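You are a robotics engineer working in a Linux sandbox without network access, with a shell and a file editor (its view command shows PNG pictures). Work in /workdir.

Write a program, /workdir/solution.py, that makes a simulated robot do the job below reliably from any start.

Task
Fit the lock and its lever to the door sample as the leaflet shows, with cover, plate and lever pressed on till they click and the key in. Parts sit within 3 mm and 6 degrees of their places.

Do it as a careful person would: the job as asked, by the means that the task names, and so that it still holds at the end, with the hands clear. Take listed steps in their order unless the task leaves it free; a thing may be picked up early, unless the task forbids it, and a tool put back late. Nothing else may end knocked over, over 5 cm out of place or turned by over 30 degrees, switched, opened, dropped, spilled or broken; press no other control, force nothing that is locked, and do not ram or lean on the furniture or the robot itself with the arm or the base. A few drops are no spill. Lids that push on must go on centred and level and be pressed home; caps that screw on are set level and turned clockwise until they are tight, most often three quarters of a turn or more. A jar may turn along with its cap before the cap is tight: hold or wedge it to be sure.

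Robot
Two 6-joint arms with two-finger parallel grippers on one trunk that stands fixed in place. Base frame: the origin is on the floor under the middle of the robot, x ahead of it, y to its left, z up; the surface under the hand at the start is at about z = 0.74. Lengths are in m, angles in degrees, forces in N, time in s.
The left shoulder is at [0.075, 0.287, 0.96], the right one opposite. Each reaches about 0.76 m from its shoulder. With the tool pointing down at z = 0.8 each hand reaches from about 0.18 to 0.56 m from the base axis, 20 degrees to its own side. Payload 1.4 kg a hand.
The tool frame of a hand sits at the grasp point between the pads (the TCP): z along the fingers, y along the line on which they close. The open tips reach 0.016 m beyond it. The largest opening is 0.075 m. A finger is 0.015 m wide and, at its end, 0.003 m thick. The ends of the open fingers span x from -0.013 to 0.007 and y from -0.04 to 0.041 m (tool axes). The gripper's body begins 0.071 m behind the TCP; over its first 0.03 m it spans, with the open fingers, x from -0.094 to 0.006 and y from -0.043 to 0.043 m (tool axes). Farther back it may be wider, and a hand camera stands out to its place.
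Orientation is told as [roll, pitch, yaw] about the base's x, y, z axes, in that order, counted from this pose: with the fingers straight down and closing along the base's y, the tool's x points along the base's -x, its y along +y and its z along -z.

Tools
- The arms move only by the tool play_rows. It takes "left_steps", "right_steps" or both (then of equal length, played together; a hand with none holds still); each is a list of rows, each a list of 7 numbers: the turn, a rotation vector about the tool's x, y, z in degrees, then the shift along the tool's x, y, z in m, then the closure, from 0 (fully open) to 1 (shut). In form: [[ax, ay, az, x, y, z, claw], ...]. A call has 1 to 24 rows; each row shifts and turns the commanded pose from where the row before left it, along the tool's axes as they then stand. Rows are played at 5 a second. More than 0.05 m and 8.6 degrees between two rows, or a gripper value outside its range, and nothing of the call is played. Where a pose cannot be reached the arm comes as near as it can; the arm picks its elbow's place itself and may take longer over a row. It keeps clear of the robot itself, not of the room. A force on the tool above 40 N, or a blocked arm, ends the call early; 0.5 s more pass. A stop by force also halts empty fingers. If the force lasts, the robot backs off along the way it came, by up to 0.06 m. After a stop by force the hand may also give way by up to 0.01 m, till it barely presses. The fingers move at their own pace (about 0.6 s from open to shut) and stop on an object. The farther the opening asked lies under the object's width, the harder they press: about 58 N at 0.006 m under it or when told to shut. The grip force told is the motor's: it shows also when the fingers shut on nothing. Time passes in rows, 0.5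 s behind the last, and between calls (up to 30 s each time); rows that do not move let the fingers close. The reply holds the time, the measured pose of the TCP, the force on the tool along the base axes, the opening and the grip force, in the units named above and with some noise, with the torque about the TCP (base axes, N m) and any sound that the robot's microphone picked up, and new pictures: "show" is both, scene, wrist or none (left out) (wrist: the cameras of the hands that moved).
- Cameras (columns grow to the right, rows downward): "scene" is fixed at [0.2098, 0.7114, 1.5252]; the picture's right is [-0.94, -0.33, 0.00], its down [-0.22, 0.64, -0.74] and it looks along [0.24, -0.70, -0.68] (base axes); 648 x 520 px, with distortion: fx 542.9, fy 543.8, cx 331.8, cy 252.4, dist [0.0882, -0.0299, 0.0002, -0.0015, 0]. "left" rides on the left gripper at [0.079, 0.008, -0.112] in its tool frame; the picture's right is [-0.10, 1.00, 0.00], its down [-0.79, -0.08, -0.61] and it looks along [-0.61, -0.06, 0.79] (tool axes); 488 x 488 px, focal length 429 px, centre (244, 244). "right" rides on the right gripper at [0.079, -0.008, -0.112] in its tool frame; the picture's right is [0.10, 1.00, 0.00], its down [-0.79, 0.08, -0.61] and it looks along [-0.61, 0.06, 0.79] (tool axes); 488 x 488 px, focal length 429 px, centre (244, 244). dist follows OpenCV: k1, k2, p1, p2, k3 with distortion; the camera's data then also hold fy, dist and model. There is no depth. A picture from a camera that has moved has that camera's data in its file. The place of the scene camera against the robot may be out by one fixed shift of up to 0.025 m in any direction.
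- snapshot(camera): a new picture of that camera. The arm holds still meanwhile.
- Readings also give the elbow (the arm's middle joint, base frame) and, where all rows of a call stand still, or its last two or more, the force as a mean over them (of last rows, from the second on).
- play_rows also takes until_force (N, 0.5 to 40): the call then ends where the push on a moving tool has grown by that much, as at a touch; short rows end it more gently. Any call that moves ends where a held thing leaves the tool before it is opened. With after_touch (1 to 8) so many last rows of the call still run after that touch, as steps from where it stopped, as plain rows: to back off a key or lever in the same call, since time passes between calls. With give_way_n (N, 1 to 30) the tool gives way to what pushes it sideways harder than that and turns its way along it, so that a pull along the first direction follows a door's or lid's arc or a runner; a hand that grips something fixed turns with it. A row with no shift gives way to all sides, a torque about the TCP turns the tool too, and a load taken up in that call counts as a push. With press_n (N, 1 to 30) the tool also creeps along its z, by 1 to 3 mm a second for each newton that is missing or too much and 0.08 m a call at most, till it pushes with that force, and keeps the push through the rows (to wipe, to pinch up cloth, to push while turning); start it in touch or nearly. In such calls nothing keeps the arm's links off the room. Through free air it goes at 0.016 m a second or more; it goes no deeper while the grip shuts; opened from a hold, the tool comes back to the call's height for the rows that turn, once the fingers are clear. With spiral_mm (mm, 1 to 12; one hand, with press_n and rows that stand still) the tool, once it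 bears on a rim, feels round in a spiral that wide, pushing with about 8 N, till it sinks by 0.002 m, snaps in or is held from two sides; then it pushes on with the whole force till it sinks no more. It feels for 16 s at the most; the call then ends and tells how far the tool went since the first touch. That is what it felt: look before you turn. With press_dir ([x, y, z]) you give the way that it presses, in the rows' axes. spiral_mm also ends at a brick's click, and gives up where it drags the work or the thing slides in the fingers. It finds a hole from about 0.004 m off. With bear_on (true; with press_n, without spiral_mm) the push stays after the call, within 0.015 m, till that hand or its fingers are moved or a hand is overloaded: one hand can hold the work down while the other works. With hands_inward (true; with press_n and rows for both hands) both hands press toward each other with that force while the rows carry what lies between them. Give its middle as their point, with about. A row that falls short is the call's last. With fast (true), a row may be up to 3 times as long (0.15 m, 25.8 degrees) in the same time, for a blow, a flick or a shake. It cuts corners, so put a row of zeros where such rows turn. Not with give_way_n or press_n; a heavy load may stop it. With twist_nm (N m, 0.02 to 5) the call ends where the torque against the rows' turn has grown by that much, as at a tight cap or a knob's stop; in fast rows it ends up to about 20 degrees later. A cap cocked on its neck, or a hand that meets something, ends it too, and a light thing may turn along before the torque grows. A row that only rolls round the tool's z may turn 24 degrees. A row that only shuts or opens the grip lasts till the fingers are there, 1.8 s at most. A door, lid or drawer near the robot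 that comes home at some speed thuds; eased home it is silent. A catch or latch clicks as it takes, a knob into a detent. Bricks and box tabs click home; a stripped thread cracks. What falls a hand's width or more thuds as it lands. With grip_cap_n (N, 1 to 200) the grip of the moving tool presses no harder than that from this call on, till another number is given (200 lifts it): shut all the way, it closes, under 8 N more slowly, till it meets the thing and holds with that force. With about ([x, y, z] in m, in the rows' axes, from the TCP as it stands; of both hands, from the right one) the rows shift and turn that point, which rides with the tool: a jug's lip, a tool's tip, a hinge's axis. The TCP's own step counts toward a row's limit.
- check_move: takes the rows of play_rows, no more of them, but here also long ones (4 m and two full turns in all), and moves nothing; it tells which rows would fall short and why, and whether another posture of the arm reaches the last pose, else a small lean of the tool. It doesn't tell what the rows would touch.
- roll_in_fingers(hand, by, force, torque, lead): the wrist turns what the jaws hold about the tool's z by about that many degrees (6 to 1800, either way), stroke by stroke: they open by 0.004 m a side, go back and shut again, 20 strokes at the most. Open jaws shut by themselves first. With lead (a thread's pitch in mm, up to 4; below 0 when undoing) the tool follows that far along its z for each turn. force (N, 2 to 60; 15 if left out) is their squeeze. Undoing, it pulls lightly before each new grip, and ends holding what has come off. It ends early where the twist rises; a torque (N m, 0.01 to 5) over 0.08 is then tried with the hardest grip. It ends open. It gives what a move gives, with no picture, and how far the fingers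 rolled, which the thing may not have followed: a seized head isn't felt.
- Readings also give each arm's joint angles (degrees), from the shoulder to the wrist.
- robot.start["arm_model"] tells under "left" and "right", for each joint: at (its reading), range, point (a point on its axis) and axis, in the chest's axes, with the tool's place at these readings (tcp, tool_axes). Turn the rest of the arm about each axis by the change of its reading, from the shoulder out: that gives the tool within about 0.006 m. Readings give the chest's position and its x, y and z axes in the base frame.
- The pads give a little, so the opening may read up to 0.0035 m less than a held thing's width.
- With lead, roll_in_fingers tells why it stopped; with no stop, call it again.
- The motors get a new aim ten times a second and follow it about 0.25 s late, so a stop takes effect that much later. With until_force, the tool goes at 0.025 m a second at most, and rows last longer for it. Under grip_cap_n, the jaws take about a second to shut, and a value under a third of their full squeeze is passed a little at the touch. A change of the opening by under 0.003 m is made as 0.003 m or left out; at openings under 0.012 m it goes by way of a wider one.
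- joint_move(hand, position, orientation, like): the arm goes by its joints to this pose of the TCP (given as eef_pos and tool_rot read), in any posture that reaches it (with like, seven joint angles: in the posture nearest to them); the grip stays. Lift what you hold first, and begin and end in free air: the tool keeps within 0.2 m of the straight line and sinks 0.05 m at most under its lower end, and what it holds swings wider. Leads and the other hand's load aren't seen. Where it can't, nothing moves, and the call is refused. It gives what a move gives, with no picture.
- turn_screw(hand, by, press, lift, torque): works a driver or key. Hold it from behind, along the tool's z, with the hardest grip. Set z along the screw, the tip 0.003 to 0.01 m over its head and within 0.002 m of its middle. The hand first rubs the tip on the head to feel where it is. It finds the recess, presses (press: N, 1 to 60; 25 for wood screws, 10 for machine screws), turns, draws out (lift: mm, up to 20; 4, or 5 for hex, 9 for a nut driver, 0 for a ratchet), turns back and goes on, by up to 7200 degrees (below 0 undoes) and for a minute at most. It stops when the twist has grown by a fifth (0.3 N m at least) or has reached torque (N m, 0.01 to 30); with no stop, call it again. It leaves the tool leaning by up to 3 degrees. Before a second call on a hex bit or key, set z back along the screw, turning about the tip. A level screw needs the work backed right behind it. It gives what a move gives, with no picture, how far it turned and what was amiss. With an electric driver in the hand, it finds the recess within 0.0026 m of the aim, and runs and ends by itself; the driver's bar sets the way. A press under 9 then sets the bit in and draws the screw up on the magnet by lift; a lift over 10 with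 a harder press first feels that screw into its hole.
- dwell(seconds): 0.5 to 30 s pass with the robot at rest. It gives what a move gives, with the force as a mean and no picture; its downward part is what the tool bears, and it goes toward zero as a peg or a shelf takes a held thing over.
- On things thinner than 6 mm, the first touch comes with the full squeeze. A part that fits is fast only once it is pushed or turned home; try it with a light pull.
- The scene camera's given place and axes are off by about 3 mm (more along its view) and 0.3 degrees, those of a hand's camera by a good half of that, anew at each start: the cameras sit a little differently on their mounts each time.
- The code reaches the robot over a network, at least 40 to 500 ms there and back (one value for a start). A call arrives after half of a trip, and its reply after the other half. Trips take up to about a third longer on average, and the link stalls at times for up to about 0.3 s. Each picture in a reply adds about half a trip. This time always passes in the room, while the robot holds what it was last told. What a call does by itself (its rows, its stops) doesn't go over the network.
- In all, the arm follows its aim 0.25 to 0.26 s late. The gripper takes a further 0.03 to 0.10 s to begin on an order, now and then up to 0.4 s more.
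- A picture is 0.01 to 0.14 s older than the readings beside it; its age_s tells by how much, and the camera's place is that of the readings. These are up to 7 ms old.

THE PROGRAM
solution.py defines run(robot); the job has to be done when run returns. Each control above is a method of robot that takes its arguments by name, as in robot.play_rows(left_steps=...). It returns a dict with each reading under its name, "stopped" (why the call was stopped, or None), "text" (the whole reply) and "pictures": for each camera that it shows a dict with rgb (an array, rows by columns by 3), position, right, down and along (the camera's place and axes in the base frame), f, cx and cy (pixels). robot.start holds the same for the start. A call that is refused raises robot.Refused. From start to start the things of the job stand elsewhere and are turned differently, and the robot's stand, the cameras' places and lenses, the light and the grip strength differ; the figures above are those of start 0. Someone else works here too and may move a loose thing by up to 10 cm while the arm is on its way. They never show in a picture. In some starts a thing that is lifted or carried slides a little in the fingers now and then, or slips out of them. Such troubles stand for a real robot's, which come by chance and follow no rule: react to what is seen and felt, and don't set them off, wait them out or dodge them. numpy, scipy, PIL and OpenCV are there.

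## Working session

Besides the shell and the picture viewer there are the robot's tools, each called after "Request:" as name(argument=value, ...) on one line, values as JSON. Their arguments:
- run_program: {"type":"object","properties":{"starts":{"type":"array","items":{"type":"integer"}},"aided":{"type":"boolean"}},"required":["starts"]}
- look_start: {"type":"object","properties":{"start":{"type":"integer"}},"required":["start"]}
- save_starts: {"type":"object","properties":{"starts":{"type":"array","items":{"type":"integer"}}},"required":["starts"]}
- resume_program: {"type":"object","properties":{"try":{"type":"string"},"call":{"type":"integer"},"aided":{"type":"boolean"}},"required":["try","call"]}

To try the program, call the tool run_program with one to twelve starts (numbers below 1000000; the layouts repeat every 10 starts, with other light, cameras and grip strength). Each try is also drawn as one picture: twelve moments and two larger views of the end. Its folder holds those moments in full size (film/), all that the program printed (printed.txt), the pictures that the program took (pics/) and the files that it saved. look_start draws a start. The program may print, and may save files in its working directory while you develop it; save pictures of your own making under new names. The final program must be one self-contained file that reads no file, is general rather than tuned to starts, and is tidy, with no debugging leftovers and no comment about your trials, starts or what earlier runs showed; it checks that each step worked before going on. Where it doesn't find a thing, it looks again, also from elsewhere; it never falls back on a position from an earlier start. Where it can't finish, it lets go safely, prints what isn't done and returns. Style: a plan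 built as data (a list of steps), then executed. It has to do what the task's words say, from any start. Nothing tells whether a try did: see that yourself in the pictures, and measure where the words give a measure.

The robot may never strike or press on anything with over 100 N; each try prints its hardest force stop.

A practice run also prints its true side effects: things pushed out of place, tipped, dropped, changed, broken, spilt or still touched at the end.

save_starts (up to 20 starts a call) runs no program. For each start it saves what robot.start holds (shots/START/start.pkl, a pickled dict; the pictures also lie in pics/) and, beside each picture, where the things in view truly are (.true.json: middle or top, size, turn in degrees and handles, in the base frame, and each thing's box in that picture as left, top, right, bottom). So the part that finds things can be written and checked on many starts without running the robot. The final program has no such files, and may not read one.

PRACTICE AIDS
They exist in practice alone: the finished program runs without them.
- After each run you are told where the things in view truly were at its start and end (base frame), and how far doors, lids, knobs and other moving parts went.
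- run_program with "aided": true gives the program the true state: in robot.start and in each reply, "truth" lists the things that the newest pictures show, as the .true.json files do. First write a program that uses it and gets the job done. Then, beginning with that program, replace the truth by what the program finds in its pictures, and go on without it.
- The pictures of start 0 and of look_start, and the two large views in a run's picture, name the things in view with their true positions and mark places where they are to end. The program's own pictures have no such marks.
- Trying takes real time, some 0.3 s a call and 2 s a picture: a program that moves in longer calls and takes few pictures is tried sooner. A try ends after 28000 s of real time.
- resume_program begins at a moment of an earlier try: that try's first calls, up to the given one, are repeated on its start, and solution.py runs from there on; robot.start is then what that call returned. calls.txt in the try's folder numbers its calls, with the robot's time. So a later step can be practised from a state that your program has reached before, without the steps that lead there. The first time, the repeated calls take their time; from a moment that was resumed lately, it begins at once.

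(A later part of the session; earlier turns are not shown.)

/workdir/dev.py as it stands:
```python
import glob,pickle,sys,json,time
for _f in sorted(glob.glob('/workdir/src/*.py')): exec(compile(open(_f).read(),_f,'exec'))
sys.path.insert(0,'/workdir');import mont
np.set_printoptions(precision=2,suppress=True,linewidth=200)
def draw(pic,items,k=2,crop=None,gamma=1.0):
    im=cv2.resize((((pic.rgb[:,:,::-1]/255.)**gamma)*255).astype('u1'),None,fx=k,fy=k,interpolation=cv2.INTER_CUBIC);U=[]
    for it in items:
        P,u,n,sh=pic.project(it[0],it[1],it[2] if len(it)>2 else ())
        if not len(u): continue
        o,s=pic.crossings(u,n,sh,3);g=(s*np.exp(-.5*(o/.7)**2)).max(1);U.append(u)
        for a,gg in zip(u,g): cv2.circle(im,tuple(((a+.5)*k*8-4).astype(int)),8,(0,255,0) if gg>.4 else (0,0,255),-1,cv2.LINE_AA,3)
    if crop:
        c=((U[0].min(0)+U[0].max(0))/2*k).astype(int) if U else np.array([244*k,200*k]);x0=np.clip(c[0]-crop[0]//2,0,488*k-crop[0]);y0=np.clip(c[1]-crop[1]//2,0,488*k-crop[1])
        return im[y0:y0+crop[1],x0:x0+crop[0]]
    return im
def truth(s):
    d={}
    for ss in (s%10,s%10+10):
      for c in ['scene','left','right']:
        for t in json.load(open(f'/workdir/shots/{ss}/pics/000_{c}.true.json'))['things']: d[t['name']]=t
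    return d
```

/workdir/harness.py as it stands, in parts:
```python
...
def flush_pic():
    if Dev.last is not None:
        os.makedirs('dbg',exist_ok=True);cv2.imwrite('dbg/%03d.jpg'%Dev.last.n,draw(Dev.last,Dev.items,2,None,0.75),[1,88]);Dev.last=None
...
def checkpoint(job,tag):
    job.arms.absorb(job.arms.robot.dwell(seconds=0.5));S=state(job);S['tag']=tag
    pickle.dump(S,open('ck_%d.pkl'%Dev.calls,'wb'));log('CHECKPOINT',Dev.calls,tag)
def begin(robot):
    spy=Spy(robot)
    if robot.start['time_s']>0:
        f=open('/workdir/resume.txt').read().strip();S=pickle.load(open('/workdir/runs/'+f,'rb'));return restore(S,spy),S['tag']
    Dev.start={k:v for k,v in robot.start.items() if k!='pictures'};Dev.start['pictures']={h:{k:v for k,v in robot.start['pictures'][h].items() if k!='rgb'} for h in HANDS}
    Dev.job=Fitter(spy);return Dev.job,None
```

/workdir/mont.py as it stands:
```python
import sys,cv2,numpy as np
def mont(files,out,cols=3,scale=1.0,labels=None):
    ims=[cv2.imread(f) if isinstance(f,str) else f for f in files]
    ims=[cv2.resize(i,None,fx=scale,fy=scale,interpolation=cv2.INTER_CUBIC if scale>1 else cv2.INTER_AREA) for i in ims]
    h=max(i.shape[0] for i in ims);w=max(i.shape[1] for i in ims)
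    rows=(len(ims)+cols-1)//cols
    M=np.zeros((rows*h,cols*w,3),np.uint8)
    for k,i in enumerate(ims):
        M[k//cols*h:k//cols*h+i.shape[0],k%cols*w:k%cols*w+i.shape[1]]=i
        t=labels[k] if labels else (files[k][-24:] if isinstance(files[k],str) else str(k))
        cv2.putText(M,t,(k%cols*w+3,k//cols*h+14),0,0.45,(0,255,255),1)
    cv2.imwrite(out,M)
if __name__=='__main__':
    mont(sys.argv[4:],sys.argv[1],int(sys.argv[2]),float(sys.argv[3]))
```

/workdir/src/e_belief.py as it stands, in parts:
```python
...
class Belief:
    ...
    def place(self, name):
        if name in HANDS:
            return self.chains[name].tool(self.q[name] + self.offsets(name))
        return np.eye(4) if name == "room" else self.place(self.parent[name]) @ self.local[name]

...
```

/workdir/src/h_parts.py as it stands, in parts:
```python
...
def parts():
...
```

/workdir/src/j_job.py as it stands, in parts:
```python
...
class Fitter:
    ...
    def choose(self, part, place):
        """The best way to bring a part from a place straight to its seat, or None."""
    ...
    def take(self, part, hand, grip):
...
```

```bash
cd /workdir && cat src/g_arms.py src/h_parts.py src/i_search.py src/j_job.py
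```

```text
# ---------------------------------------------------------------- moving

class Setback(Exception):
    """A step did not go as it should."""


def downward(azimuth, lean):
    """Tool axes with level closing: straight down, leaned forward by some degrees, turned to an azimuth."""
    return turn(Z, azimuth) @ turn(Y, -lean) @ np.diag([-1.0, 1, -1])


def eased(count):
    """Shares of a way for rows that start and stop gently."""
    t = np.arange(1, count + 1) / count
    return t - 0.6 * np.sin(2 * np.pi * t) / (2 * np.pi)


class Arms:
    """Moves the hands to true poses along ways that are clear of all that is known."""

    OPEN = 0.075

    def __init__(self, robot, eyes):
        self.robot, self.eyes, self.belief = robot, eyes, eyes.belief
        self.chains = self.belief.chains
        self.claw = {hand: 0.0 for hand in HANDS}
        self.held = {hand: None for hand in HANDS}
        self.read = {}
        self.absorb(robot.start)

    def absorb(self, reply):
        self.reply = reply
        for hand in HANDS:
            self.read[hand] = read_pose(reply, hand)
            self.belief.moved(hand, self.read[hand])
            self.eyes.opening[hand] = reply[hand + "_gripper_width"]
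        return reply

    def picture(self, hand):
        reply = self.robot.snapshot(camera=hand)
        return self.eyes.open_picture(hand, reply["pictures"][hand])

    def true_joints(self, hand):
        return self.belief.q[hand] + self.belief.offsets(hand)

    def margin(self, hand, tool):
        return self.chains[hand].margin(self.chains[hand].joints(tool) - self.belief.offsets(hand))

    def as_read(self, hand, tool):
        """What the readings will say when the tool truly stands so."""
        return self.chains[hand].tool(self.chains[hand].joints(tool) - self.belief.offsets(hand))

    def play(self, hand, poses, **options):
        """Plays rows that lead from the present reading through these readings."""
        steps = [inv(a) @ b for a, b in zip([self.read[hand], *poses], poses)]
        rows = [[*np.degrees(rotvec(step)).tolist(), *step[:3, 3].tolist(), self.claw[hand]] for step in steps]
        for first in range(0, len(rows), 24):
            reply = self.absorb(self.robot.play_rows(**{hand + "_steps": rows[first:first + 24]}, **options))
            if reply["stopped"]:
                break
        return reply

    def rest(self, hand, rows=1, **options):
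        return self.play(hand, [self.read[hand]] * rows, **options)

    def fingers(self, hand, opening, **options):
        self.claw[hand] = float(np.clip(1 - opening / self.OPEN, 0, 1))
        return self.rest(hand, 3, **options)

    def glide(self, hand, tool, pace=0.012, **options):
        """Goes in a straight line, by about `pace` a row."""
        start, goal = self.read[hand], self.as_read(hand, tool)
        distance, angle = apart(start, goal)
        spin = rotvec(inv(start) @ goal)
        shares = eased(1 + int(max(distance / pace, angle / 3.5)))
        poses = [shifted(start @ pose(axes=rot(t * spin)), t * (goal - start)[:3, 3]) for t in shares]
        return self.play(hand, poses + [goal], **options)

    def miss(self, hand, tool):
        """The shift and the turn in degrees, along the room's axes, from the tool to a pose."""
        here = self.belief.place(hand)
        return tool[:3, 3] - here[:3, 3], np.degrees(rotvec(tool[:3, :3] @ here[:3, :3].T))

    # -- room

    def bodies(self, hand, q, opening, load):
        """The shapes of an arm, and of a load given as (shape, pose in the tool), where these joints put them."""
        tool, points, lines = self.chains[hand].links(q)
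        back = unit(points[2] - points[3])
        found = [(hand_shape(round(opening / 0.002) * 0.002), tool),
                 (forearm_shape(), pose(points[3], np.c_[np.cross(lines[3], back), lines[3], back]))]
        return found + ([(load[0], tool @ load[1])] if load else [])

    def load(self, hand):
        name = self.held[hand]
        return name and (self.eyes.shapes[name], self.belief.local[name])

    def obstacles(self, hand, without=()):
        names = [name for name in self.eyes.shapes if name not in (*without, *self.held.values())]
        return [(self.eyes.shapes[name], self.belief.place(name)) for name in names]

    def other_arm(self, hand):
        other = HANDS[hand == "left"]
        return self.bodies(other, self.true_joints(other), self.eyes.opening[other], self.load(other))

    def room(self, bodies, obstacles, table=True, limit=0.03):
        """The least room between these bodies and the obstacles, up to a limit."""
        least = limit
        for shape, place in bodies:
            if table:
                least = min(least, carry(place, shape.cloud)[:, 2].min() - self.belief.place("table")[2, 3])
            least = min([least] + [gap(shape, place, *obstacle, limit) for obstacle in obstacles])
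        return least

    def raised(self, hand, q, degrees):
        """Joints that swing the arm up from the shoulder and keep the tool's pitch as far as they can."""
        return q + (0, -degrees, 0, min(degrees, max(self.chains[hand].limits[3, 1] - 6 - q[3], 0)), 0, 0)

    def route(self, hand, goal):
        """Joint waypoints to a goal; the way is lifted as much as it takes to be clear."""
        start = self.true_joints(hand)
        obstacles = self.obstacles(hand) + self.other_arm(hand)
        opening = max(self.eyes.opening[hand], self.OPEN * (1 - self.claw[hand]))

        def room(q):
            return self.room(self.bodies(hand, q, opening, self.load(hand)), obstacles)
        ends = [(q, min(room(q), 0.025) - 0.003) for q in (start, goal)]
        best = (-np.inf, None)
        for first, last in ((0, 0), (6, 6), (12, 12), (18, 6), (6, 18), (20, 20), (30, 30), (42, 42)):
            way = [start, self.raised(hand, start, first), self.raised(hand, goal, last), goal]
            worst = np.inf
            for a, b in zip(way, way[1:]):
                for q in np.linspace(a, b, 2 + int(np.abs((b - a) * (1, 1, 0.7, 0.5, 0.4, 0.4)).max() / 3))[1:]:
                    needed = min([0.022] + [near + 0.0015 * np.abs(q - end).max() for end, near in ends])
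                    worst = min(worst, room(q) - needed) if worst > best[0] else worst
            if worst > best[0]:
                best = worst, way
            if worst >= 0:
                break
        if best[0] < -0.014:
            raise Setback("no clear way for the %s hand" % hand)
        return best[1]

    def travel(self, hand, tool, pace=1.0):
        """Goes through free air by the joints."""
        chain = self.chains[hand]
        way = np.array(self.route(hand, chain.joints(tool))) - self.belief.offsets(hand)
        fine = np.vstack([np.linspace(a, b, 40) for a, b in zip(way, way[1:])])
        poses = [chain.tool(q) for q in fine]
        costs = np.cumsum([0] + [max(np.divide(apart(a, b), (0.028, 4.8))) + 1e-9 for a, b in zip(poses, poses[1:])])
        marks = eased(2 + int(costs[-1] / pace)) * costs[-1]
        poses = [chain.tool(q) for q in np.array([np.interp(marks, costs, column) for column in fine.T]).T]
        reply = self.play(hand, poses + poses[-1:])
        if reply["stopped"]:
            raise Setback("the %s hand was stopped on its way: %s" % (hand, reply["stopped"]))
        distance, angle = apart(self.belief.place(hand), tool)
        if distance > 0.006 or angle > 2:
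            self.glide(hand, tool)

    def polar(self, hand, radius, azimuth, height, lean):
        """A tool pose by its distance from the arm's base and its azimuth, counted outward."""
        azimuth *= 1 if hand == "left" else -1
        place = self.chains[hand].base * (1, 1, 0) + turn(Z, azimuth) @ (radius, 0, TABLE + height)
        return pose(place, downward(azimuth, lean))

    def park(self, hand):
        home = self.polar(hand, 0.19, 20, 0.28, 3)
        if apart(self.belief.place(hand), home)[0] > 0.03:
            self.travel(hand, home)


# ---------------------------------------------------------------- the parts, their seats and their grips

class Grip:
    """A way to hold a part: the tool's pose in the part's frame and the point between the pads."""

    def __init__(self, tool, point, width, cost, squares):
        self.tool, self.point, self.width, self.cost = tool, np.array(point) * MM, width * MM, cost
        self.squares = squares


def grips_from_above(point, width, azimuths, cost=0.0, squares=False, ahead=2.0, leans=range(-15, 50, 5)):
    """Grips with level closing that bring the fingertips' lowest corner down to a point."""
    found = []
    for azimuth in azimuths:
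        for lean in leans:
            axes = downward(azimuth, lean)
            corner = min(((7, 0, 16), (-5, 0, 15)), key=lambda tip: (axes @ tip)[2])
            place = np.add(point, turn(Z, azimuth) @ X * -ahead * np.sign(lean + 5)) - axes @ corner
            found.append(Grip(pose(place * MM, axes), point, width, cost + 0.12 * abs(lean - 5), squares))
    return found


def lock_grips():
    """Grips from the front across the forend's height, as level as the table allows."""
    found = []
    for dip in range(14, 29, 2):
        for swing in range(-36, 37, 6):
            for side in (-1, 1):
                axes = turn(Y, dip) @ turn(Z, swing) @ np.c_[side * Y, side * Z, X]
                front = max(((7, 0, 16), (-5, 0, 15)), key=lambda tip: (axes @ tip)[0])
                sine, cosine = np.sin(np.radians(dip)), np.cos(np.radians(dip))
                reach = min(2.8 / sine, 11) - 9.8 * sine + 1.5
                place = (-53.5, -30, 0) + reach * turn(Y, dip) @ X - axes @ front
                cost = 1.5 * (dip - 14) + 0.06 * abs(swing + 10 * side)
                found.append(Grip(pose(place * MM, axes), (-53.5, -30, 0), 19.6 * cosine + 3 * sine, cost, False))
    return found


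class Part:
    """A part's seat in the door's frame, in millimetres, and how it gets there."""

    def __init__(self, name, seat, engaged, lift, grips, turns=(0,), way=-Z, slack=14):
        self.name, self.seat, self.grips, self.turns, self.way = name, pose(np.array(seat) * MM), grips, turns, way
        self.engaged, self.lift, self.slack = engaged * MM, lift * MM, slack * MM


def parts():
    all_round = range(0, 360, 15)
    return {part.name: part for part in [
        Part("lock", (0, 0, -19.8), 80, 30, lock_grips(), way=X, slack=12),
        Part("cylinder", (0, -72, 13.4), 54.6, 15,
             grips_from_above((0, -3, -10.5), 17, (90, 270))
             + grips_from_above((0, -8, -10.5), 33, (0, 180), 3)),
        Part("spindle", (0, 0, 30), 62, 32, grips_from_above((0, 0, -18), 8, (0,), squares=True), range(0, 360, 90)),
        Part("rose", (0, 0, 7.7), 39, 18, grips_from_above((0, 0, -6), 50, all_round), (0, 180), slack=20),
        Part("cover", (0, 0, 9), 30, 12, grips_from_above((0, 0, -7), 54, all_round), all_round, slack=20),
        Part("plate", (0, -80.1, 8.9), 13.4, 12, grips_from_above((0, 0, -7), 54, all_round), slack=20),
        Part("lever", (0, 0, 9), 21, 32, grips_from_above((0, 0, 28), 19, (0, 180))),
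        Part("key", (0, -72, 40), 30, 32,
             grips_from_above((0, 0, -16), 5.2, (90, 270), squares=True)
             + grips_from_above((0, 0, -16), 24.6, (0, 180), 3)),
    ]}


ON_HOLDER = {"spindle": (spindle_shape, (-40, 75, 67)), "rose": (rose_shape, (30, 60, 7.7)),
             "lever": (lever_shape, (20, -60, 0.3)), "key": (key_shape, (-40, -60, 30))}


# ---------------------------------------------------------------- looking

class Lookout:
    """Takes the cameras to where they see what is wanted."""

    SURVEY = [(0.33, -35, 0.33, 20), (0.42, -33, 0.26, 24), (0.2, -40, 0.27, 3), (0.2, 10, 0.27, 3), (0.33, 8, 0.33, 20)]
    FARTHER = [(0.3, 25, 0.3, 8), (0.42, 20, 0.3, 18), (0.42, -8, 0.3, 18), (0.14, -15, 0.3, -5), (0.22, 50, 0.3, 0),
               (0.3, -60, 0.3, 8), (0.28, -15, 0.24, 5)]

    def __init__(self, arms):
        self.arms, self.eyes, self.belief = arms, arms.eyes, arms.belief
        self.calibrated = set()

    def landmarks(self, picture):
        for name in ("door", "holder"):
            if name in self.eyes.shapes:
                self.eyes.see(picture, name, quality=0.5, count=90)

    def look(self, hand, *names, **options):
        """Takes a picture and fits the landmarks and the named things. Gives the last one's fit."""
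        picture = self.arms.picture(hand)
        self.landmarks(picture)
        return [None, *[self.eyes.see(picture, name, **options) for name in names]][-1]

    def calibrate(self, picture):
        """Ties an arm's errors to the door sample by a first sight of it."""
        self.eyes.see_fingers(picture)
        fits = self.eyes.candidates(picture, "door", (0.4, 0.72, -0.2, 0.2))
        if not fits or not self.eyes.convincing("door", fits[0]):
            return
        if "door" in self.eyes.shapes:
            self.belief.learn(picture.camera, "door", fits[0].place, fits[0].information, fits[0].pull)
        else:
            self.eyes.settle(picture, "door", fits[0])
            self.eyes.add("stand", stand_shape(), "door", np.eye(4), spread(0, 0))
        self.calibrated.add(picture.hand)

    def spot(self, picture, name, area=BENCH):
        """Searches a picture for a thing that rests on the table and enters it if it is there."""
        fits = [fit for fit in self.eyes.candidates(picture, name, area) if self.eyes.convincing(name, fit)]
        note(picture, name, fits[0] if fits else Fit(np.eye(4)), -1)
        if not fits:
            return False
        self.eyes.settle(picture, name, fits[0])
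        if name == "lock":
            self.eyes.add("rest", rest_shape(), "table", self.belief.local[name], spread(0, 0))
        if name == "holder":
            for key, (shape, place) in ON_HOLDER.items():
                if self.belief.parent.get(key, "holder") == "holder":
                    self.eyes.add(key, shape(), "holder", pose(np.array(place) * MM), spread(0.6, 1.5))
        return True

    def survey(self, names):
        """Looks round with both hands till all these things are found."""
        for views in (self.SURVEY, self.FARTHER):
            for hand in HANDS:
                if self.arms.held[hand]:
                    continue
                for view in views:
                    if len(self.calibrated) == 2 and all(name in self.eyes.shapes for name in names):
                        break
                    self.arms.travel(hand, self.arms.polar(hand, *view))
                    picture = self.arms.picture(hand)
                    if hand not in self.calibrated:
                        self.calibrate(picture)
                    else:
                        self.landmarks(picture)
                    for name in names if hand in self.calibrated else ():
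                        if name not in self.eyes.shapes:
                            self.spot(picture, name)
                        elif name != "holder":
                            self.eyes.see(picture, name, quality=0.55, count=self.eyes.kinds[name].least[1])
                self.arms.park(hand)
        missing = [name for name in ("door", *names) if name not in self.eyes.shapes]
        if missing or len(self.calibrated) < 2:
            raise Setback("could not find the " + ", ".join(missing or ["door"]))

    def viewpoint(self, hand, target, avoid=(), distance=0.21, elevation=55, azimuth=None, margin=0.025):
        """A tool pose from which the hand's camera sees a point above its fingers, clear of what is to be avoided."""
        arms = self.arms
        inward = target - arms.chains[hand].base
        facing = np.degrees(np.arctan2(inward[1], inward[0]))
        wanted = facing if azimuth is None else azimuth
        aim = turn(X, -np.degrees(np.arctan(115 / 429)))
        options = []
        for far in distance + np.array([0, 0.04, 0.08, 0.14]):
            for steep in range(20, 86, 8):
                for round_ in facing + np.arange(-100, 101, 12.5):
                    sight = turn(Z, round_) @ turn(Y, steep)
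                    axes = sight @ np.c_[Y, Z, X] @ aim
                    tool = pose(target - far * sight[:, 0], axes) @ inv(self.belief.local[hand + " camera"])
                    if arms.margin(hand, tool) > 5:
                        cost = (far - distance) * 400 + 0.7 * abs(steep - elevation) + 0.4 * abs(wrap(round_ - wanted))
                        options.append((cost, tool))
        obstacles = arms.obstacles(hand) + list(avoid)
        for _, tool in sorted(options, key=lambda option: option[0]):
            eye = (tool @ self.belief.local[hand + " camera"])[:3, 3]
            near = target + 0.03 * unit(eye - target) + 0.008 * np.vstack([np.eye(3), -np.eye(3)])
            if any(shape.hides(carry(inv(place), near), carry(inv(place), eye)).sum() > 1 for shape, place in obstacles):
                continue
            bodies = arms.bodies(hand, arms.chains[hand].joints(tool), arms.OPEN, None)
            if arms.room(bodies, obstacles, limit=margin) >= margin:
                return tool
        return None


# ---------------------------------------------------------------- the job

class Choice:
    """A hand, a grip and the pose that the part is to be brought to."""

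    def __init__(self, cost, hand, grip, goal):
        self.cost, self.hand, self.grip, self.goal = cost, hand, grip, goal


class Fitter:
    def __init__(self, robot):
        self.eyes = Eyes(robot.start)
        self.arms = Arms(robot, self.eyes)
        self.lookout = Lookout(self.arms)
        self.belief = self.eyes.belief
        self.parts = parts()

    def survey(self):
        for hand in HANDS:
            self.arms.park(hand)
        self.lookout.survey(["holder", "lock", "cylinder", "plate", "cover"])

    # -- planning

    def pick_poses(self, part, grip, place):
        """The tool's poses for taking a part that stands at a place: coming near, holding, lifted."""
        tool = place @ grip.tool
        return [shifted(tool, -0.04 * place[:3, :3] @ part.way + 0.01 * Z), tool, shifted(tool, (part.lift + 0.008) * Z)]

    def seat_poses(self, part, grip, seat):
        """The tool's poses for fitting a part: before its seat and in it."""
        door = self.belief.place("door")
        return [door @ shifted(seat, -back * part.way) @ grip.tool for back in (part.engaged + 0.016, 0)]

    def strain(self, hand, poses):
        """A cost for nearing the joints' limits, without bound beyond them."""
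        margin = min(self.arms.margin(hand, tool) for tool in poses)
        return np.inf if margin < 3 else 40 / margin

    def crowding(self, hand, part, grip, poses, without):
        """A cost for coming near other things, without bound at a touch."""
        obstacles = self.arms.obstacles(hand, without)
        least = 0.015
        for tool in poses:
            (gripper, place), forearm = self.arms.bodies(hand, self.arms.chains[hand].joints(tool), grip.width + part.slack, None)
            height = carry(place, gripper.cloud[gripper.cloud[:, 2] < -0.012])[:, 2].min() - self.belief.place("table")[2, 3]
            least = min(least, height + 0.003, self.arms.room([forearm], obstacles, limit=least),
                        self.arms.room([(gripper, place)], obstacles, False, least))
        return np.inf if least < 0.004 else 0.05 / least

    def choose(self, part, place):
        """The best way to bring a part from a place straight to its seat, or None."""
        options = []
        for hand in HANDS:
            for grip in part.grips:
                picking = self.pick_poses(part, grip, place)
                cost = grip.cost + self.strain(hand, picking)
                for spin in part.turns if cost < np.inf else ():
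                    seat = part.seat @ flat(0, 0, 0, spin)
                    options.append(Choice(cost + self.strain(hand, self.seat_poses(part, grip, seat)), hand, grip, seat))
        best = Choice(np.inf, None, None, None)
        for option in sorted(options, key=lambda option: option.cost):
            if option.cost + 3 >= best.cost:
                break
            own = (part.name, self.belief.parent[part.name], "rest" if part.name == "lock" else None)
            option.cost += self.crowding(option.hand, part, option.grip, self.pick_poses(part, option.grip, place), own)
            best = min(best, option, key=lambda choice: choice.cost)
        return best if best.hand else None

    # -- taking

    def settle(self, hand, aim, way, within=0.0008, along=0.003, tries=5):
        """Brings the tool to the pose that `aim` gives, closely across a direction and loosely along it."""
        for _ in range(tries):
            shift, spin = self.arms.miss(hand, aim())
            note("settle", shift / MM, spin)
            if np.linalg.norm(shift - way * (shift @ way)) < within and abs(shift @ way) < along and np.abs(spin).max() < 0.5:
                return
            self.arms.glide(hand, aim())

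    def take(self, part, hand, grip):
        arms, belief, name = self.arms, self.belief, part.name

        def aim(back=0.0):
            return belief.place(name) @ shifted(grip.tool, -back * part.way)
        way = belief.place(name)[:3, :3] @ part.way
        arms.claw[hand] = max(0, 1 - (grip.width + part.slack) / arms.OPEN)
        arms.travel(hand, self.pick_poses(part, grip, belief.place(name))[0])
        if not self.lookout.look(hand, name):
            raise Setback("the %s is not where it was" % name)
        arms.glide(hand, aim(0.022))
        self.settle(hand, lambda: aim(0.022), way, 0.002, 0.005)
        self.lookout.look(hand, name)
        arms.glide(hand, aim(0.004))
        self.settle(hand, aim, way, 0.0015, 0.001)
        self.lookout.look(hand, name)
        note("grip", six_of(inv(grip.tool) @ belief.between(name, hand)[0]))
        belief.hang(name, hand)
        arms.held[hand] = name
        reply = arms.fingers(hand, 0)
        note("closed", reply[hand + "_gripper_width"], grip.width, reply[hand + "_gripper_force"])
        belief.loosen(name, spread(1.5, 3))
        self.lookout.look(hand, name)
        arms.glide(hand, shifted(belief.place(hand), (part.lift + 0.008) * Z), 0.008)
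        belief.loosen(name, spread(1, 5))
        self.lookout.look(hand, name)
        note("in hand", six_of(inv(grip.tool) @ belief.between(name, hand)[0]))
```

View /workdir/start0/pics/000_scene.png

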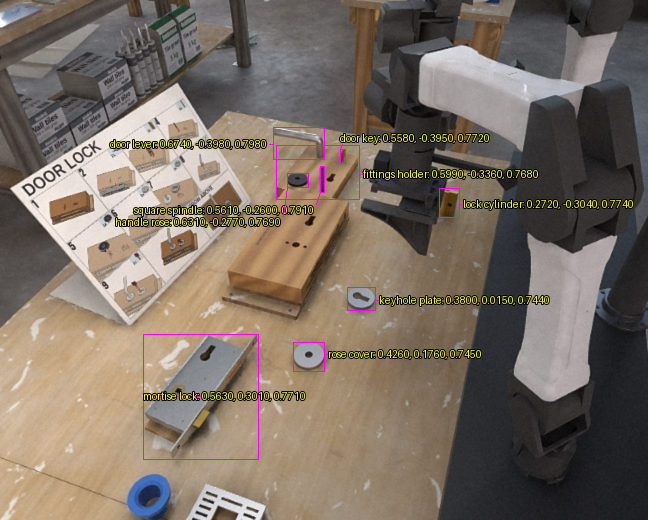

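```bash
cd /workdir && ls tmp | head -100; ls runs; cat runs/009_start20/log.txt | tail -30; for i in 20 21 22 23 24 25 26 27 28 29; do echo == $i; grep PLAN runs/009_start$i/log.txt; done
```

```text
a.png
an1.py
b.png
cal0.py
d_cyl.py
d_door.py
d_hold.py
d_lock.py
dims.py
doorMs.pkl
doorMs1.0.pkl
doorMs1.5.pkl
doorMs2.2.pkl
fing.py
fing2.py
fing3.py
lockMs.pkl
o.py
o1
o2
t_chain.py
t_col.py
t_ekf.py
t_fing.py
t_hand.py
t_survey.py
t_sweep.py
x.py
002_start1
003_start0
004_start0
005_start0
006_start0
006_start3
007_start10
007_start11
007_start12
007_start13
007_start14
007_start15
007_start16
007_start17
007_start18
007_start19
008_start0
009_start20
009_start21
009_start22
009_start23
009_start24
009_start25
009_start26
009_start27
009_start28
009_start29
 63.1   pic 7 r lock 0.65/277/0.59 s17 [-2.6  0.2  1.6  0.6  0.   1.1]
 66.7   pic 8 r door 0.75/255/0.69 s6 [-2.  -1.7 -1.1 -0.3  0.1  0.2]
 66.7   pic 8 r plate 0.79/169/0.82 s9 [-0.7  0.4 -0.5 -0.1 -0.1  0.1]
 71.7   pic 9 r door 0.85/90/0.84 s10 [-2.3 -2.4 -5.3 -0.4  0.4  0.2]
 71.7   pic 9 r holder 0.74/216/0.82 s16 [ 2.1  2.8 -1.7 -0.2  0.2 -0.1]
 75.8   pic 10 r door 0.62/89 s3 [-0.5 -1.7 -0.7 -0.3 -0.1  0.2]
 75.8   pic 10 r holder 0.72/245/0.84 s3 [ 0.7  1.6 -0.6 -0.1  0.1  0.2]
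 81.4   pic 11 l lock 0.78/259/0.84 s6 [-1.9  2.2 -2.6  0.2  0.3 -0. ]
 89.1   pic 13 l lock 0.76/184/0.85 s10 [ 0.2 -3.9 -0.2 -0.2  0.3 -0. ]
 92.5 CALL 31 play_rows {} F [2.4, -0.2, 1.1] left hand out of reach, approached as far as the arm can: row 7 (row 7: joint 4 at its end (1 is at the shoulder); short by 0.025 m and 2.0 degrees)
 94.0 CALL 32 play_rows {} F [0.8, -0.5, 0.9] left hand out of reach, approached as far as the arm can: row 4 (row 4: joint 4 at its end (1 is at the shoulder); short by 0.015 m and 2.0 degrees)
 94.0   pic 14 l door 0.82/159/0.88 s1 [-0.5  0.8 -0.6  0.3  0.  -0. ]
 94.0   pic 14 l lock 0.81/279/0.82 s15 [ 0.1 -3.3  0.  -0.1  0.  -0.1]
 94.0   pic 14 l plate 0.82/168/0.93 s5 [ 0.5  0.3 -0.5 -0.1  0.1  0.1]
 97.9 CALL 34 play_rows {} F [1.2, 0.5, 0.4] left hand out of reach, approached as far as the arm can: row 9 (row 9: joint 4 at its end (1 is at the shoulder); short by 0.026 m and 7.0 degrees)
 99.6 CALL 35 play_rows {} F [1.3, 1.4, 0.6] left hand out of reach, approached as far as the arm can: row 5 (row 5: joint 4 at its end (1 is at the shoulder); short by 0.018 m and 5.0 degrees)
106.2   pic 16 l door 0.87/139/0.86 s5 [-1.  -2.3  0.8 -0.5  0.2 -0. ]
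106.2   pic 16 l holder 0.88/146/0.93 s3 [-0.8 -0.6  0.7 -0.   0.1 -0.1]
106.2   pic 16 l cylinder 0.75/215/0.92 s-1 NEW
106.2   pic 16 l plate 0.88/167/0.94 s6 [-0.1  0.2 -0.8 -0.2 -0.   0.1]
113.6 CALL 40 dwell {'seconds': 0.5} F [0.6, 0.9, 0.0] 
113.6 CHECKPOINT 40 survey
113.6 PLAN lock [587.16 332.75 770.89] -6 ('left', np.float64(20.5), 10.2, array([ 0.81, -0.5 , -0.3 ]), array([ 0.47,  0.87, -0.17])) 0.3s
113.6 PLAN cylinder [ 281.65 -304.77  808.92] -92 ('right', np.float64(13.6), 5.4, array([ 0.42,  0.  , -0.91]), array([-0.91,  0.  , -0.42])) 0.1s
113.6 PLAN spindle [ 563.99 -258.36  837.04] -1 ('right', np.float64(11.0), 4.2, array([ 0.64,  0.  , -0.77]), array([-0.77,  0.  , -0.64])) 0.1s
113.6 PLAN rose [ 633.43 -274.81  777.47] -1 ('right', np.float64(12.1), 3.6, array([ 0.57,  0.  , -0.82]), array([-0.82,  0.  , -0.57])) 0.6s
113.6 PLAN cover [ 664.08 -310.41  748.86] -0 None 3.4s
113.6 PLAN plate [380.68  17.95 749.41] -100 ('right', np.float64(10.2), 2.4, array([ 0.21,  0.37, -0.91]), array([-0.45, -0.78, -0.42])) 0.4s
113.6 PLAN lever [ 621.05 -394.6   770.29] -1 ('right', np.float64(11.4), 4.8, array([ 0.71,  0.  , -0.71]), array([-0.71,  0.  , -0.71])) 0.0s
113.6 PLAN key [ 561.18 -393.39  800.23] -1 ('right', np.float64(13.1), 6.6, array([ 0.57,  0.  , -0.82]), array([-0.82,  0.  , -0.57])) 0.1s
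== 20
113.6 PLAN lock [587.16 332.75 770.89] -6 ('left', np.float64(20.5), 10.2, array([ 0.81, -0.5 , -0.3 ]), array([ 0.47,  0.87, -0.17])) 0.3s
113.6 PLAN cylinder [ 281.65 -304.77  808.92] -92 ('right', np.float64(13.6), 5.4, array([ 0.42,  0.  , -0.91]), array([-0.91,  0.  , -0.42])) 0.1s
113.6 PLAN spindle [ 563.99 -258.36  837.04] -1 ('right', np.float64(11.0), 4.2, array([ 0.64,  0.  , -0.77]), array([-0.77,  0.  , -0.64])) 0.1s
113.6 PLAN rose [ 633.43 -274.81  777.47] -1 ('right', np.float64(12.1), 3.6, array([ 0.57,  0.  , -0.82]), array([-0.82,  0.  , -0.57])) 0.6s
113.6 PLAN cover [ 664.08 -310.41  748.86] -0 None 3.4s
113.6 PLAN plate [380.68  17.95 749.41] -100 ('right', np.float64(10.2), 2.4, array([ 0.21,  0.37, -0.91]), array([-0.45, -0.78, -0.42])) 0.4s
113.6 PLAN lever [ 621.05 -394.6   770.29] -1 ('right', np.float64(11.4), 4.8, array([ 0.71,  0.  , -0.71]), array([-0.71,  0.  , -0.71])) 0.0s
113.6 PLAN key [ 561.18 -393.39  800.23] -1 ('right', np.float64(13.1), 6.6, array([ 0.57,  0.  , -0.82]), array([-0.82,  0.  , -0.57])) 0.1s
== 21
142.9 PLAN lock [631.51 315.87 769.06] 27 ('left', np.float64(10.3), 0.2, array([ 0.96, -0.1 , -0.24]), array([ 0.1 ,  0.99, -0.03])) 0.1s
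142.9 PLAN cylinder [ 261.47 -304.93  808.16] -91 ('right', np.float64(13.9), 5.4, array([ 0.42,  0.  , -0.91]), array([-0.91,  0.  , -0.42])) 0.0s
142.9 PLAN spindle [ 433.57 -369.29  836.95] 25 ('right', np.float64(10.7), 4.2, array([ 0.64,  0.  , -0.77]), array([-0.77,  0.  , -0.64])) 0.0s
142.9 PLAN rose [ 503.17 -353.6   777.37] 25 ('right', np.float64(10.8), 3.6, array([ 0.57,  0.  , -0.82]), array([-0.82,  0.  , -0.57])) 0.2s
142.9 PLAN cover [ 523.45 -397.26  748.33] -0 None 3.1s
142.9 PLAN plate [380.26 241.88 748.09] -113 None 0.1s
142.9 PLAN lever [ 544.4  -466.73  769.91] 25 ('right', np.float64(11.3), 4.2, array([ 0.64,  0.  , -0.77]), array([-0.77,  0.  , -0.64])) 0.0s
142.9 PLAN key [ 490.05 -491.87  799.84] 25 ('right', np.float64(13.1), 6.0, array([ 0.5 ,  0.  , -0.87]), array([-0.87,  0.  , -0.5 ])) 0.0s
== 22
108.8 PLAN lock [466.91 240.41 769.36] 8 ('right', np.float64(16.5), 3.6, array([ 0.96,  0.  , -0.28]), array([ 0., -1.,  0.])) 0.1s
108.8 PLAN cylinder [ 695.98 -494.91  806.94] -124 None 0.0s
108.8 PLAN spindle [ 392.19 -373.04  836.12] 20 ('right', np.float64(10.1), 3.6, array([ 0.57,  0.  , -0.82]), array([-0.82,  0.  , -0.57])) 0.0s
108.8 PLAN rose [ 463.05 -363.52  776.71] 20 ('right', np.float64(9.8), 3.0, array([ 0.5 ,  0.  , -0.87]), array([-0.87,  0.  , -0.5 ])) 0.2s
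108.8 PLAN cover [ 479.92 -408.87  747.88] -0 None 4.6s
108.8 PLAN plate [357.04 -64.56 748.29] -176 ('right', np.float64(10.4), 0.6, array([ 0.,  0., -1.]), array([0., 1., 0.])) 0.1s
108.8 PLAN lever [ 494.27 -479.82  769.4 ] 20 ('right', np.float64(10.3), 3.6, array([ 0.57,  0.  , -0.82]), array([-0.82,  0.  , -0.57])) 0.0s
108.8 PLAN key [ 437.86 -500.11  799.2 ] 20 ('right', np.float64(12.4), 6.0, array([ 0.5 ,  0.  , -0.87]), array([-0.87,  0.  , -0.5 ])) 0.0s
== 23
100.9 PLAN lock [621.91 248.65 771.33] -3 ('left', np.float64(19.2), 10.0, array([ 0.93,  0.1 , -0.34]), array([-0.1 ,  0.99,  0.04])) 0.4s
100.9 PLAN cylinder [ 594.8  -225.58  808.14] -38 ('right', np.float64(12.8), 4.8, array([ 0.  ,  0.71, -0.71]), array([-0.  , -0.71, -0.71])) 0.1s
100.9 PLAN spindle [ 431.02 -281.68  837.16] 3 ('right', np.float64(10.6), 3.6, array([ 0.57,  0.  , -0.82]), array([-0.82,  0.  , -0.57])) 0.1s
100.9 PLAN rose [ 501.56 -293.4   777.76] 3 ('right', np.float64(10.5), 3.6, array([ 0.57,  0.  , -0.82]), array([-0.82,  0.  , -0.57])) 0.7s
100.9 PLAN cover [ 522.75 -331.5   749.11] -0 None 7.0s
100.9 PLAN plate [ 335.83 -100.1   749.59] -27 ('right', np.float64(8.6), 2.4, array([ 0.37,  0.21, -0.91]), array([-0.78, -0.45, -0.42])) 0.2s
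100.9 PLAN lever [ 497.22 -413.75  770.45] 3 ('right', np.float64(10.5), 4.2, array([ 0.64,  0.  , -0.77]), array([-0.77,  0.  , -0.64])) 0.0s
100.9 PLAN key [ 437.33 -416.55  800.25] 3 ('right', np.float64(11.4), 2.4, array([ 0.  ,  0.26, -0.97]), array([0.  , 0.97, 0.26])) 0.0s
== 24
 94.5 PLAN lock [538.24 262.55 772.29] 9 ('left', np.float64(22.3), 7.7, array([ 0.9 ,  0.31, -0.29]), array([-0.29,  0.95,  0.1 ])) 0.5s
 94.5 PLAN cylinder [ 645.61 -354.54  809.43] -58 ('right', np.float64(20.7), 7.8, array([ 0.71,  0.  , -0.71]), array([-0.71,  0.  , -0.71])) 0.1s
 94.5 PLAN spindle [ 377.18 -307.38  838.38] -11 ('right', np.float64(12.4), 4.2, array([ 0.64,  0.  , -0.77]), array([-0.77,  0.  , -0.64])) 0.1s
 94.5 PLAN rose [ 443.13 -335.2   779.06] -11 ('right', np.float64(12.3), 3.6, array([ 0.57,  0.  , -0.82]), array([-0.82,  0.  , -0.57])) 0.8s
 94.5 PLAN cover [ 459.12 -376.44  750.28] -0 None 8.4s
 94.5 PLAN plate [385.1  226.23 750.3 ] -49 ('right', np.float64(14.0), 4.8, array([ 0.18,  0.68, -0.71]), array([-0.18, -0.68, -0.71])) 0.4s
 94.5 PLAN lever [ 410.9  -451.23  771.71] -11 ('right', np.float64(11.5), 4.2, array([ 0.64,  0.  , -0.77]), array([-0.77,  0.  , -0.64])) 0.0s
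 94.5 PLAN key [ 351.97 -440.02  801.43] -11 ('right', np.float64(13.5), 6.6, array([ 0.57,  0.  , -0.82]), array([-0.82,  0.  , -0.57])) 0.1s
== 25
101.4 PLAN lock [677.7  248.4  771.58] -15 ('left', np.float64(13.7), 3.1, array([ 0.94, -0.21, -0.27]), array([ 0.2 ,  0.98, -0.06])) 0.1s
101.4 PLAN cylinder [ 385.65 -402.22  808.87] 96 ('right', np.float64(13.1), 1.8, array([ 0.  ,  0.17, -0.98]), array([0.  , 0.98, 0.17])) 0.0s
101.4 PLAN spindle [ 497.41 -374.44  837.69] 21 ('right', np.float64(10.8), 4.2, array([ 0.64,  0.  , -0.77]), array([-0.77,  0.  , -0.64])) 0.0s
101.4 PLAN rose [ 568.04 -363.17  778.31] 21 ('right', np.float64(11.6), 3.0, array([ 0.5 ,  0.  , -0.87]), array([-0.87,  0.  , -0.5 ])) 0.2s
101.4 PLAN cover [ 588.94 -414.73  749.67] -0 None 2.7s
101.4 PLAN plate [361.68  92.8  749.99] 18 ('right', np.float64(9.4), 3.0, array([ 0.43,  0.25, -0.87]), array([-0.75, -0.43, -0.5 ])) 0.2s
101.4 PLAN lever [ 602.07 -478.68  770.95] 21 ('right', np.float64(12.1), 4.8, array([ 0.71,  0.  , -0.71]), array([-0.71,  0.  , -0.71])) 0.0s
101.4 PLAN key [ 546.16 -500.34  800.72] 21 ('right', np.float64(13.7), 6.6, array([ 0.57,  0.  , -0.82]), array([-0.82,  0.  , -0.57])) 0.0s
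== 26
103.6 PLAN lock [617.49 317.   769.52] -18 ('left', np.float64(14.7), 3.8, array([ 0.88, -0.41, -0.25]), array([ 0.39,  0.91, -0.11])) 0.1s
103.6 PLAN cylinder [ 564.58 -254.16  807.05] 47 ('right', np.float64(13.6), 6.6, array([ 0.57,  0.  , -0.82]), array([-0.82,  0.  , -0.57])) 0.0s
103.6 PLAN spindle [ 294.61 -370.12  836.09] 29 ('right', np.float64(11.6), 4.2, array([ 0.64,  0.  , -0.77]), array([-0.77,  0.  , -0.64])) 0.0s
103.6 PLAN rose [ 363.19 -349.88  776.68] 29 ('right', np.float64(11.0), 3.6, array([ 0.57,  0.  , -0.82]), array([-0.82,  0.  , -0.57])) 0.2s
103.6 PLAN cover [389.87 174.38 748.31] -2 ('left', np.float64(10.3), 4.2, array([ 0.17, -0.62, -0.77]), array([-0.2 ,  0.74, -0.64])) 0.8s
103.6 PLAN plate [293.56  -7.74 748.16] 37 ('right', np.float64(8.8), 2.4, array([ 0.41,  0.11, -0.91]), array([-0.88, -0.23, -0.42])) 0.2s
103.6 PLAN lever [ 411.78 -460.06  769.34] 29 ('right', np.float64(10.6), 4.2, array([ 0.64,  0.  , -0.77]), array([-0.77,  0.  , -0.64])) 0.0s
103.6 PLAN key [ 359.13 -488.72  799.14] 29 ('right', np.float64(12.5), 6.0, array([ 0.5 ,  0.  , -0.87]), array([-0.87,  0.  , -0.5 ])) 0.0s
== 27
 96.4 PLAN lock [616.47 255.73 773.07] -24 ('left', np.float64(14.1), 3.8, array([ 0.88, -0.41, -0.25]), array([ 0.39,  0.91, -0.11])) 0.2s
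 96.4 PLAN cylinder [ 338.7  -335.87  809.99] 51 ('right', np.float64(10.4), 1.8, array([ 0.  ,  0.17, -0.98]), array([0.  , 0.98, 0.17])) 0.0s
 96.4 PLAN spindle [ 457.48 -299.84  838.79] -2 ('right', np.float64(9.8), 3.6, array([ 0.57,  0.  , -0.82]), array([-0.82,  0.  , -0.57])) 0.0s
 96.4 PLAN rose [ 526.87 -317.06  779.38] -2 ('right', np.float64(9.7), 3.0, array([ 0.5 ,  0.  , -0.87]), array([-0.87,  0.  , -0.5 ])) 0.3s
 96.4 PLAN cover [403.9  -75.61 750.95] 0 ('right', np.float64(9.2), 3.0, array([ 0.43,  0.25, -0.87]), array([-0.75, -0.43, -0.5 ])) 4.4s
 96.4 PLAN plate [438.47 179.2  750.73] 68 ('right', np.float64(11.4), 4.8, array([ 0.68, -0.18, -0.71]), array([-0.68,  0.18, -0.71])) 0.5s
 96.4 PLAN lever [ 513.06 -436.69  772.03] -2 ('right', np.float64(10.0), 3.6, array([ 0.57,  0.  , -0.82]), array([-0.82,  0.  , -0.57])) 0.1s
 96.4 PLAN key [ 453.14 -434.78  801.82] -2 ('right', np.float64(11.0), 1.8, array([ 0.  ,  0.17, -0.98]), array([0.  , 0.98, 0.17])) 0.1s
== 28
 56.9 PLAN lock [618.01 343.28 771.49] 26 ('left', np.float64(13.0), 3.1, array([ 0.94, -0.21, -0.27]), array([ 0.2 ,  0.98, -0.06])) 0.7s
 56.9 PLAN cylinder [395.41   1.02 809.13] 50 ('right', np.float64(14.1), 7.8, array([ 0.71,  0.  , -0.71]), array([-0.71,  0.  , -0.71])) 0.2s
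 56.9 PLAN spindle [ 405.   -219.35  838.12] -8 ('right', np.float64(16.5), 4.8, array([ 0.71,  0.  , -0.71]), array([-0.71,  0.  , -0.71])) 0.1s
 56.9 PLAN rose [ 472.28 -243.79  778.81] -8 None 0.8s
 56.9 PLAN cover [466.29 435.03 749.87] -0 ('left', np.float64(10.8), 4.2, array([ 0.62,  0.17, -0.77]), array([-0.74, -0.2 , -0.64])) 3.2s
 56.9 PLAN plate [401.24  66.01 750.17] -19 ('left', np.float64(12.3), 4.8, array([ 0.61, -0.35, -0.71]), array([-0.61,  0.35, -0.71])) 0.6s
 56.9 PLAN lever [ 446.08 -361.34  771.6 ] -8 ('right', np.float64(14.6), 4.8, array([ 0.71,  0.  , -0.71]), array([-0.71,  0.  , -0.71])) 0.0s
 56.9 PLAN key [ 386.66 -353.15  801.33] -8 ('right', np.float64(15.0), 7.2, array([ 0.64,  0.  , -0.77]), array([-0.77,  0.  , -0.64])) 0.1s
== 29
 61.5 PLAN lock [634.3  326.53 770.23] 16 ('left', np.float64(11.9), 0.6, array([ 0.97,  0.  , -0.24]), array([0., 1., 0.])) 0.3s
 61.5 PLAN cylinder [ 457.72 -281.78  808.16] 137 ('right', np.float64(13.5), 1.8, array([ 0.  ,  0.17, -0.98]), array([0.  , 0.98, 0.17])) 0.1s
 61.5 PLAN spindle [ 416.87 -344.32  836.87] -5 ('right', np.float64(10.8), 3.6, array([ 0.57,  0.  , -0.82]), array([-0.82,  0.  , -0.57])) 0.1s
 61.5 PLAN rose [ 485.12 -365.85  777.54] -5 ('right', np.float64(10.5), 3.6, array([ 0.57,  0.  , -0.82]), array([-0.82,  0.  , -0.57])) 1.0s
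 61.5 PLAN cover [349.69 142.47 748.61] 0 ('right', np.float64(10.3), 3.6, array([ 0.29,  0.5 , -0.82]), array([-0.41, -0.71, -0.57])) 3.3s
 61.5 PLAN plate [364.17   2.76 748.46] 39 ('right', np.float64(8.9), 2.4, array([ 0.41,  0.11, -0.91]), array([-0.88, -0.23, -0.42])) 0.6s
 61.5 PLAN lever [ 463.99 -484.41  770.31] -5 ('right', np.float64(10.5), 4.2, array([ 0.64,  0.  , -0.77]), array([-0.77,  0.  , -0.64])) 0.1s
 61.5 PLAN key [ 404.28 -478.79  800.06] -5 ('right', np.float64(11.7), 2.4, array([ 0.  ,  0.26, -0.97]), array([0.  , 0.97, 0.26])) 0.1s
```

```bash
cd /workdir && cat > solution.py <<'E'
exec(open('/workdir/dev.py').read());exec(open('/workdir/harness.py').read())
def run(robot):
    job,tag=begin(robot)
    try:
        part=job.parts['lock'];c=job.choose(part,job.belief.place('lock'))
        job.take(part,c.hand,c.grip)
        job.hand,job.grip_tool=c.hand,c.grip.tool
        checkpoint(job,'lock taken')
    finally: flush_pic()
E
echo 009_start29/ck_17.pkl > resume.txt; cat runs/009_start29/calls.txt | tail -3; ls runs/009_start29
```

```text
15 54.1 s snapshot
16 60.3 s play_rows
17 61.5 s dwell
calls.txt
ck_17.pkl
dbg
film
film.png
log.txt
pics
printed.txt
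raw
solution.py
```

Request:
resume_program(try="009_start29", call=17)

```text
start 29: the program ran to its end; ended at 84 s after 16 calls; force stops 0; side effects: dl lock is still touched; picture: runs/010_start29/film.png
truly, at the start (base frame, m): mortise lock middle [0.617, 0.296, 0.771], turned -73.0 degrees; lock cylinder middle [0.466, -0.273, 0.774], turned 47.0 degrees; square spindle middle [0.42, -0.342, 0.791], turned -94.0 degrees; handle rose middle [0.489, -0.362, 0.769], turned -94.0 degrees; door key middle [0.411, -0.476, 0.772], turned -94.0 degrees; rose cover middle [0.346, 0.144, 0.745], turned -120.0 degrees; keyhole plate middle [0.362, 0.005, 0.744], turned -51.0 degrees; door lever middle [0.527, -0.485, 0.798], turned -94.0 degrees; fittings holder middle [0.455, -0.419, 0.768], turned -94.0 degrees
truly, at the end (base frame, m): mortise lock middle [0.607, 0.297, 0.776], turned -74.0 degrees; lock cylinder middle [0.466, -0.273, 0.774], turned 47.0 degrees; square spindle middle [0.42, -0.342, 0.791], turned -94.0 degrees; handle rose middle [0.489, -0.362, 0.769], turned -94.0 degrees; door key middle [0.411, -0.476, 0.772], turned -94.0 degrees; rose cover middle [0.346, 0.144, 0.745], turned -120.0 degrees; keyhole plate middle [0.362, 0.005, 0.744], turned -51.0 degrees; door lever middle [0.527, -0.485, 0.798], turned -94.0 degrees; lock rest middle [0.626, 0.299, 0.752], turned -73.0 degrees; drain grate middle [0.431, 0.485, 0.76], turned -90.0 degrees; grate rest middle [0.431, 0.485, 0.749], turned -90.0 degrees; fittings holder middle [0.455, -0.419, 0.768], turned -94.0 degrees; door lock leaflet middle [0.776, -0.123, 0.873], turned -107.0 degrees
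```

```bash
cd /workdir && cat runs/010_start29/log.txt; ls runs/010_start29/dbg; python mont.py tmp/a.png 3 0.6 runs/010_start29/dbg/*.jpg
```

```text
 69.2   pic 7 l lock 0.71/248/0.79 s6 [-1.1 -1.8 -2.2 -0.3 -0.1  0.1]
 71.0 settle [ 0.5  0.7 -3.3] [-0.2  0.6 -0. ]
 72.2 settle [-0.8  0.4  1.1] [-0.1  0.   0.3]
 72.2   pic 8 l lock 0.74/198/0.80 s4 [-0.1  1.3  0.2  0.1 -0.1  0.5]
 74.1 settle [ 2.5  1.4 -2.2] [ 0.1  0.3 -0.1]
 75.2 settle [ 1.3 -0.   1.4] [ 0.1 -0.1 -0.2]
 76.4 settle [ 0.7 -0.6  1.6] [-0.2 -0.4  0.1]
 77.6 settle [ 0.3 -0.2  1.3] [-0.1 -0.3  0.1]
 77.6   pic 9 l lock 0.67/194/0.70 s1 [ 0.1 -0.1  0.2 -0.1  0.  -0.1]
 77.6 grip [ 1.  -3.5 -0.8  0.2  0.   0.2]
 79.6 closed 0.0195 0.019743561921808536 57.7
 79.6   pic 10 l lock 0.68/147/0.67 s9 [-2.   0.2 -4.   0.3  0.9  0.5]
 82.3   pic 11 l lock 0.70/147/0.65 s0 [-0.  0. -0. -0.  0. -0.]
 82.3 in hand [ 1.2  0.1  0.1 -0.7 -0.5  0.1]
 84.0 CALL 33 dwell {'seconds': 0.5} F [-0.3, -0.7, 0.0] 
 84.0 CHECKPOINT 33 lock taken
007.jpg
008.jpg
009.jpg
010.jpg
011.jpg
```

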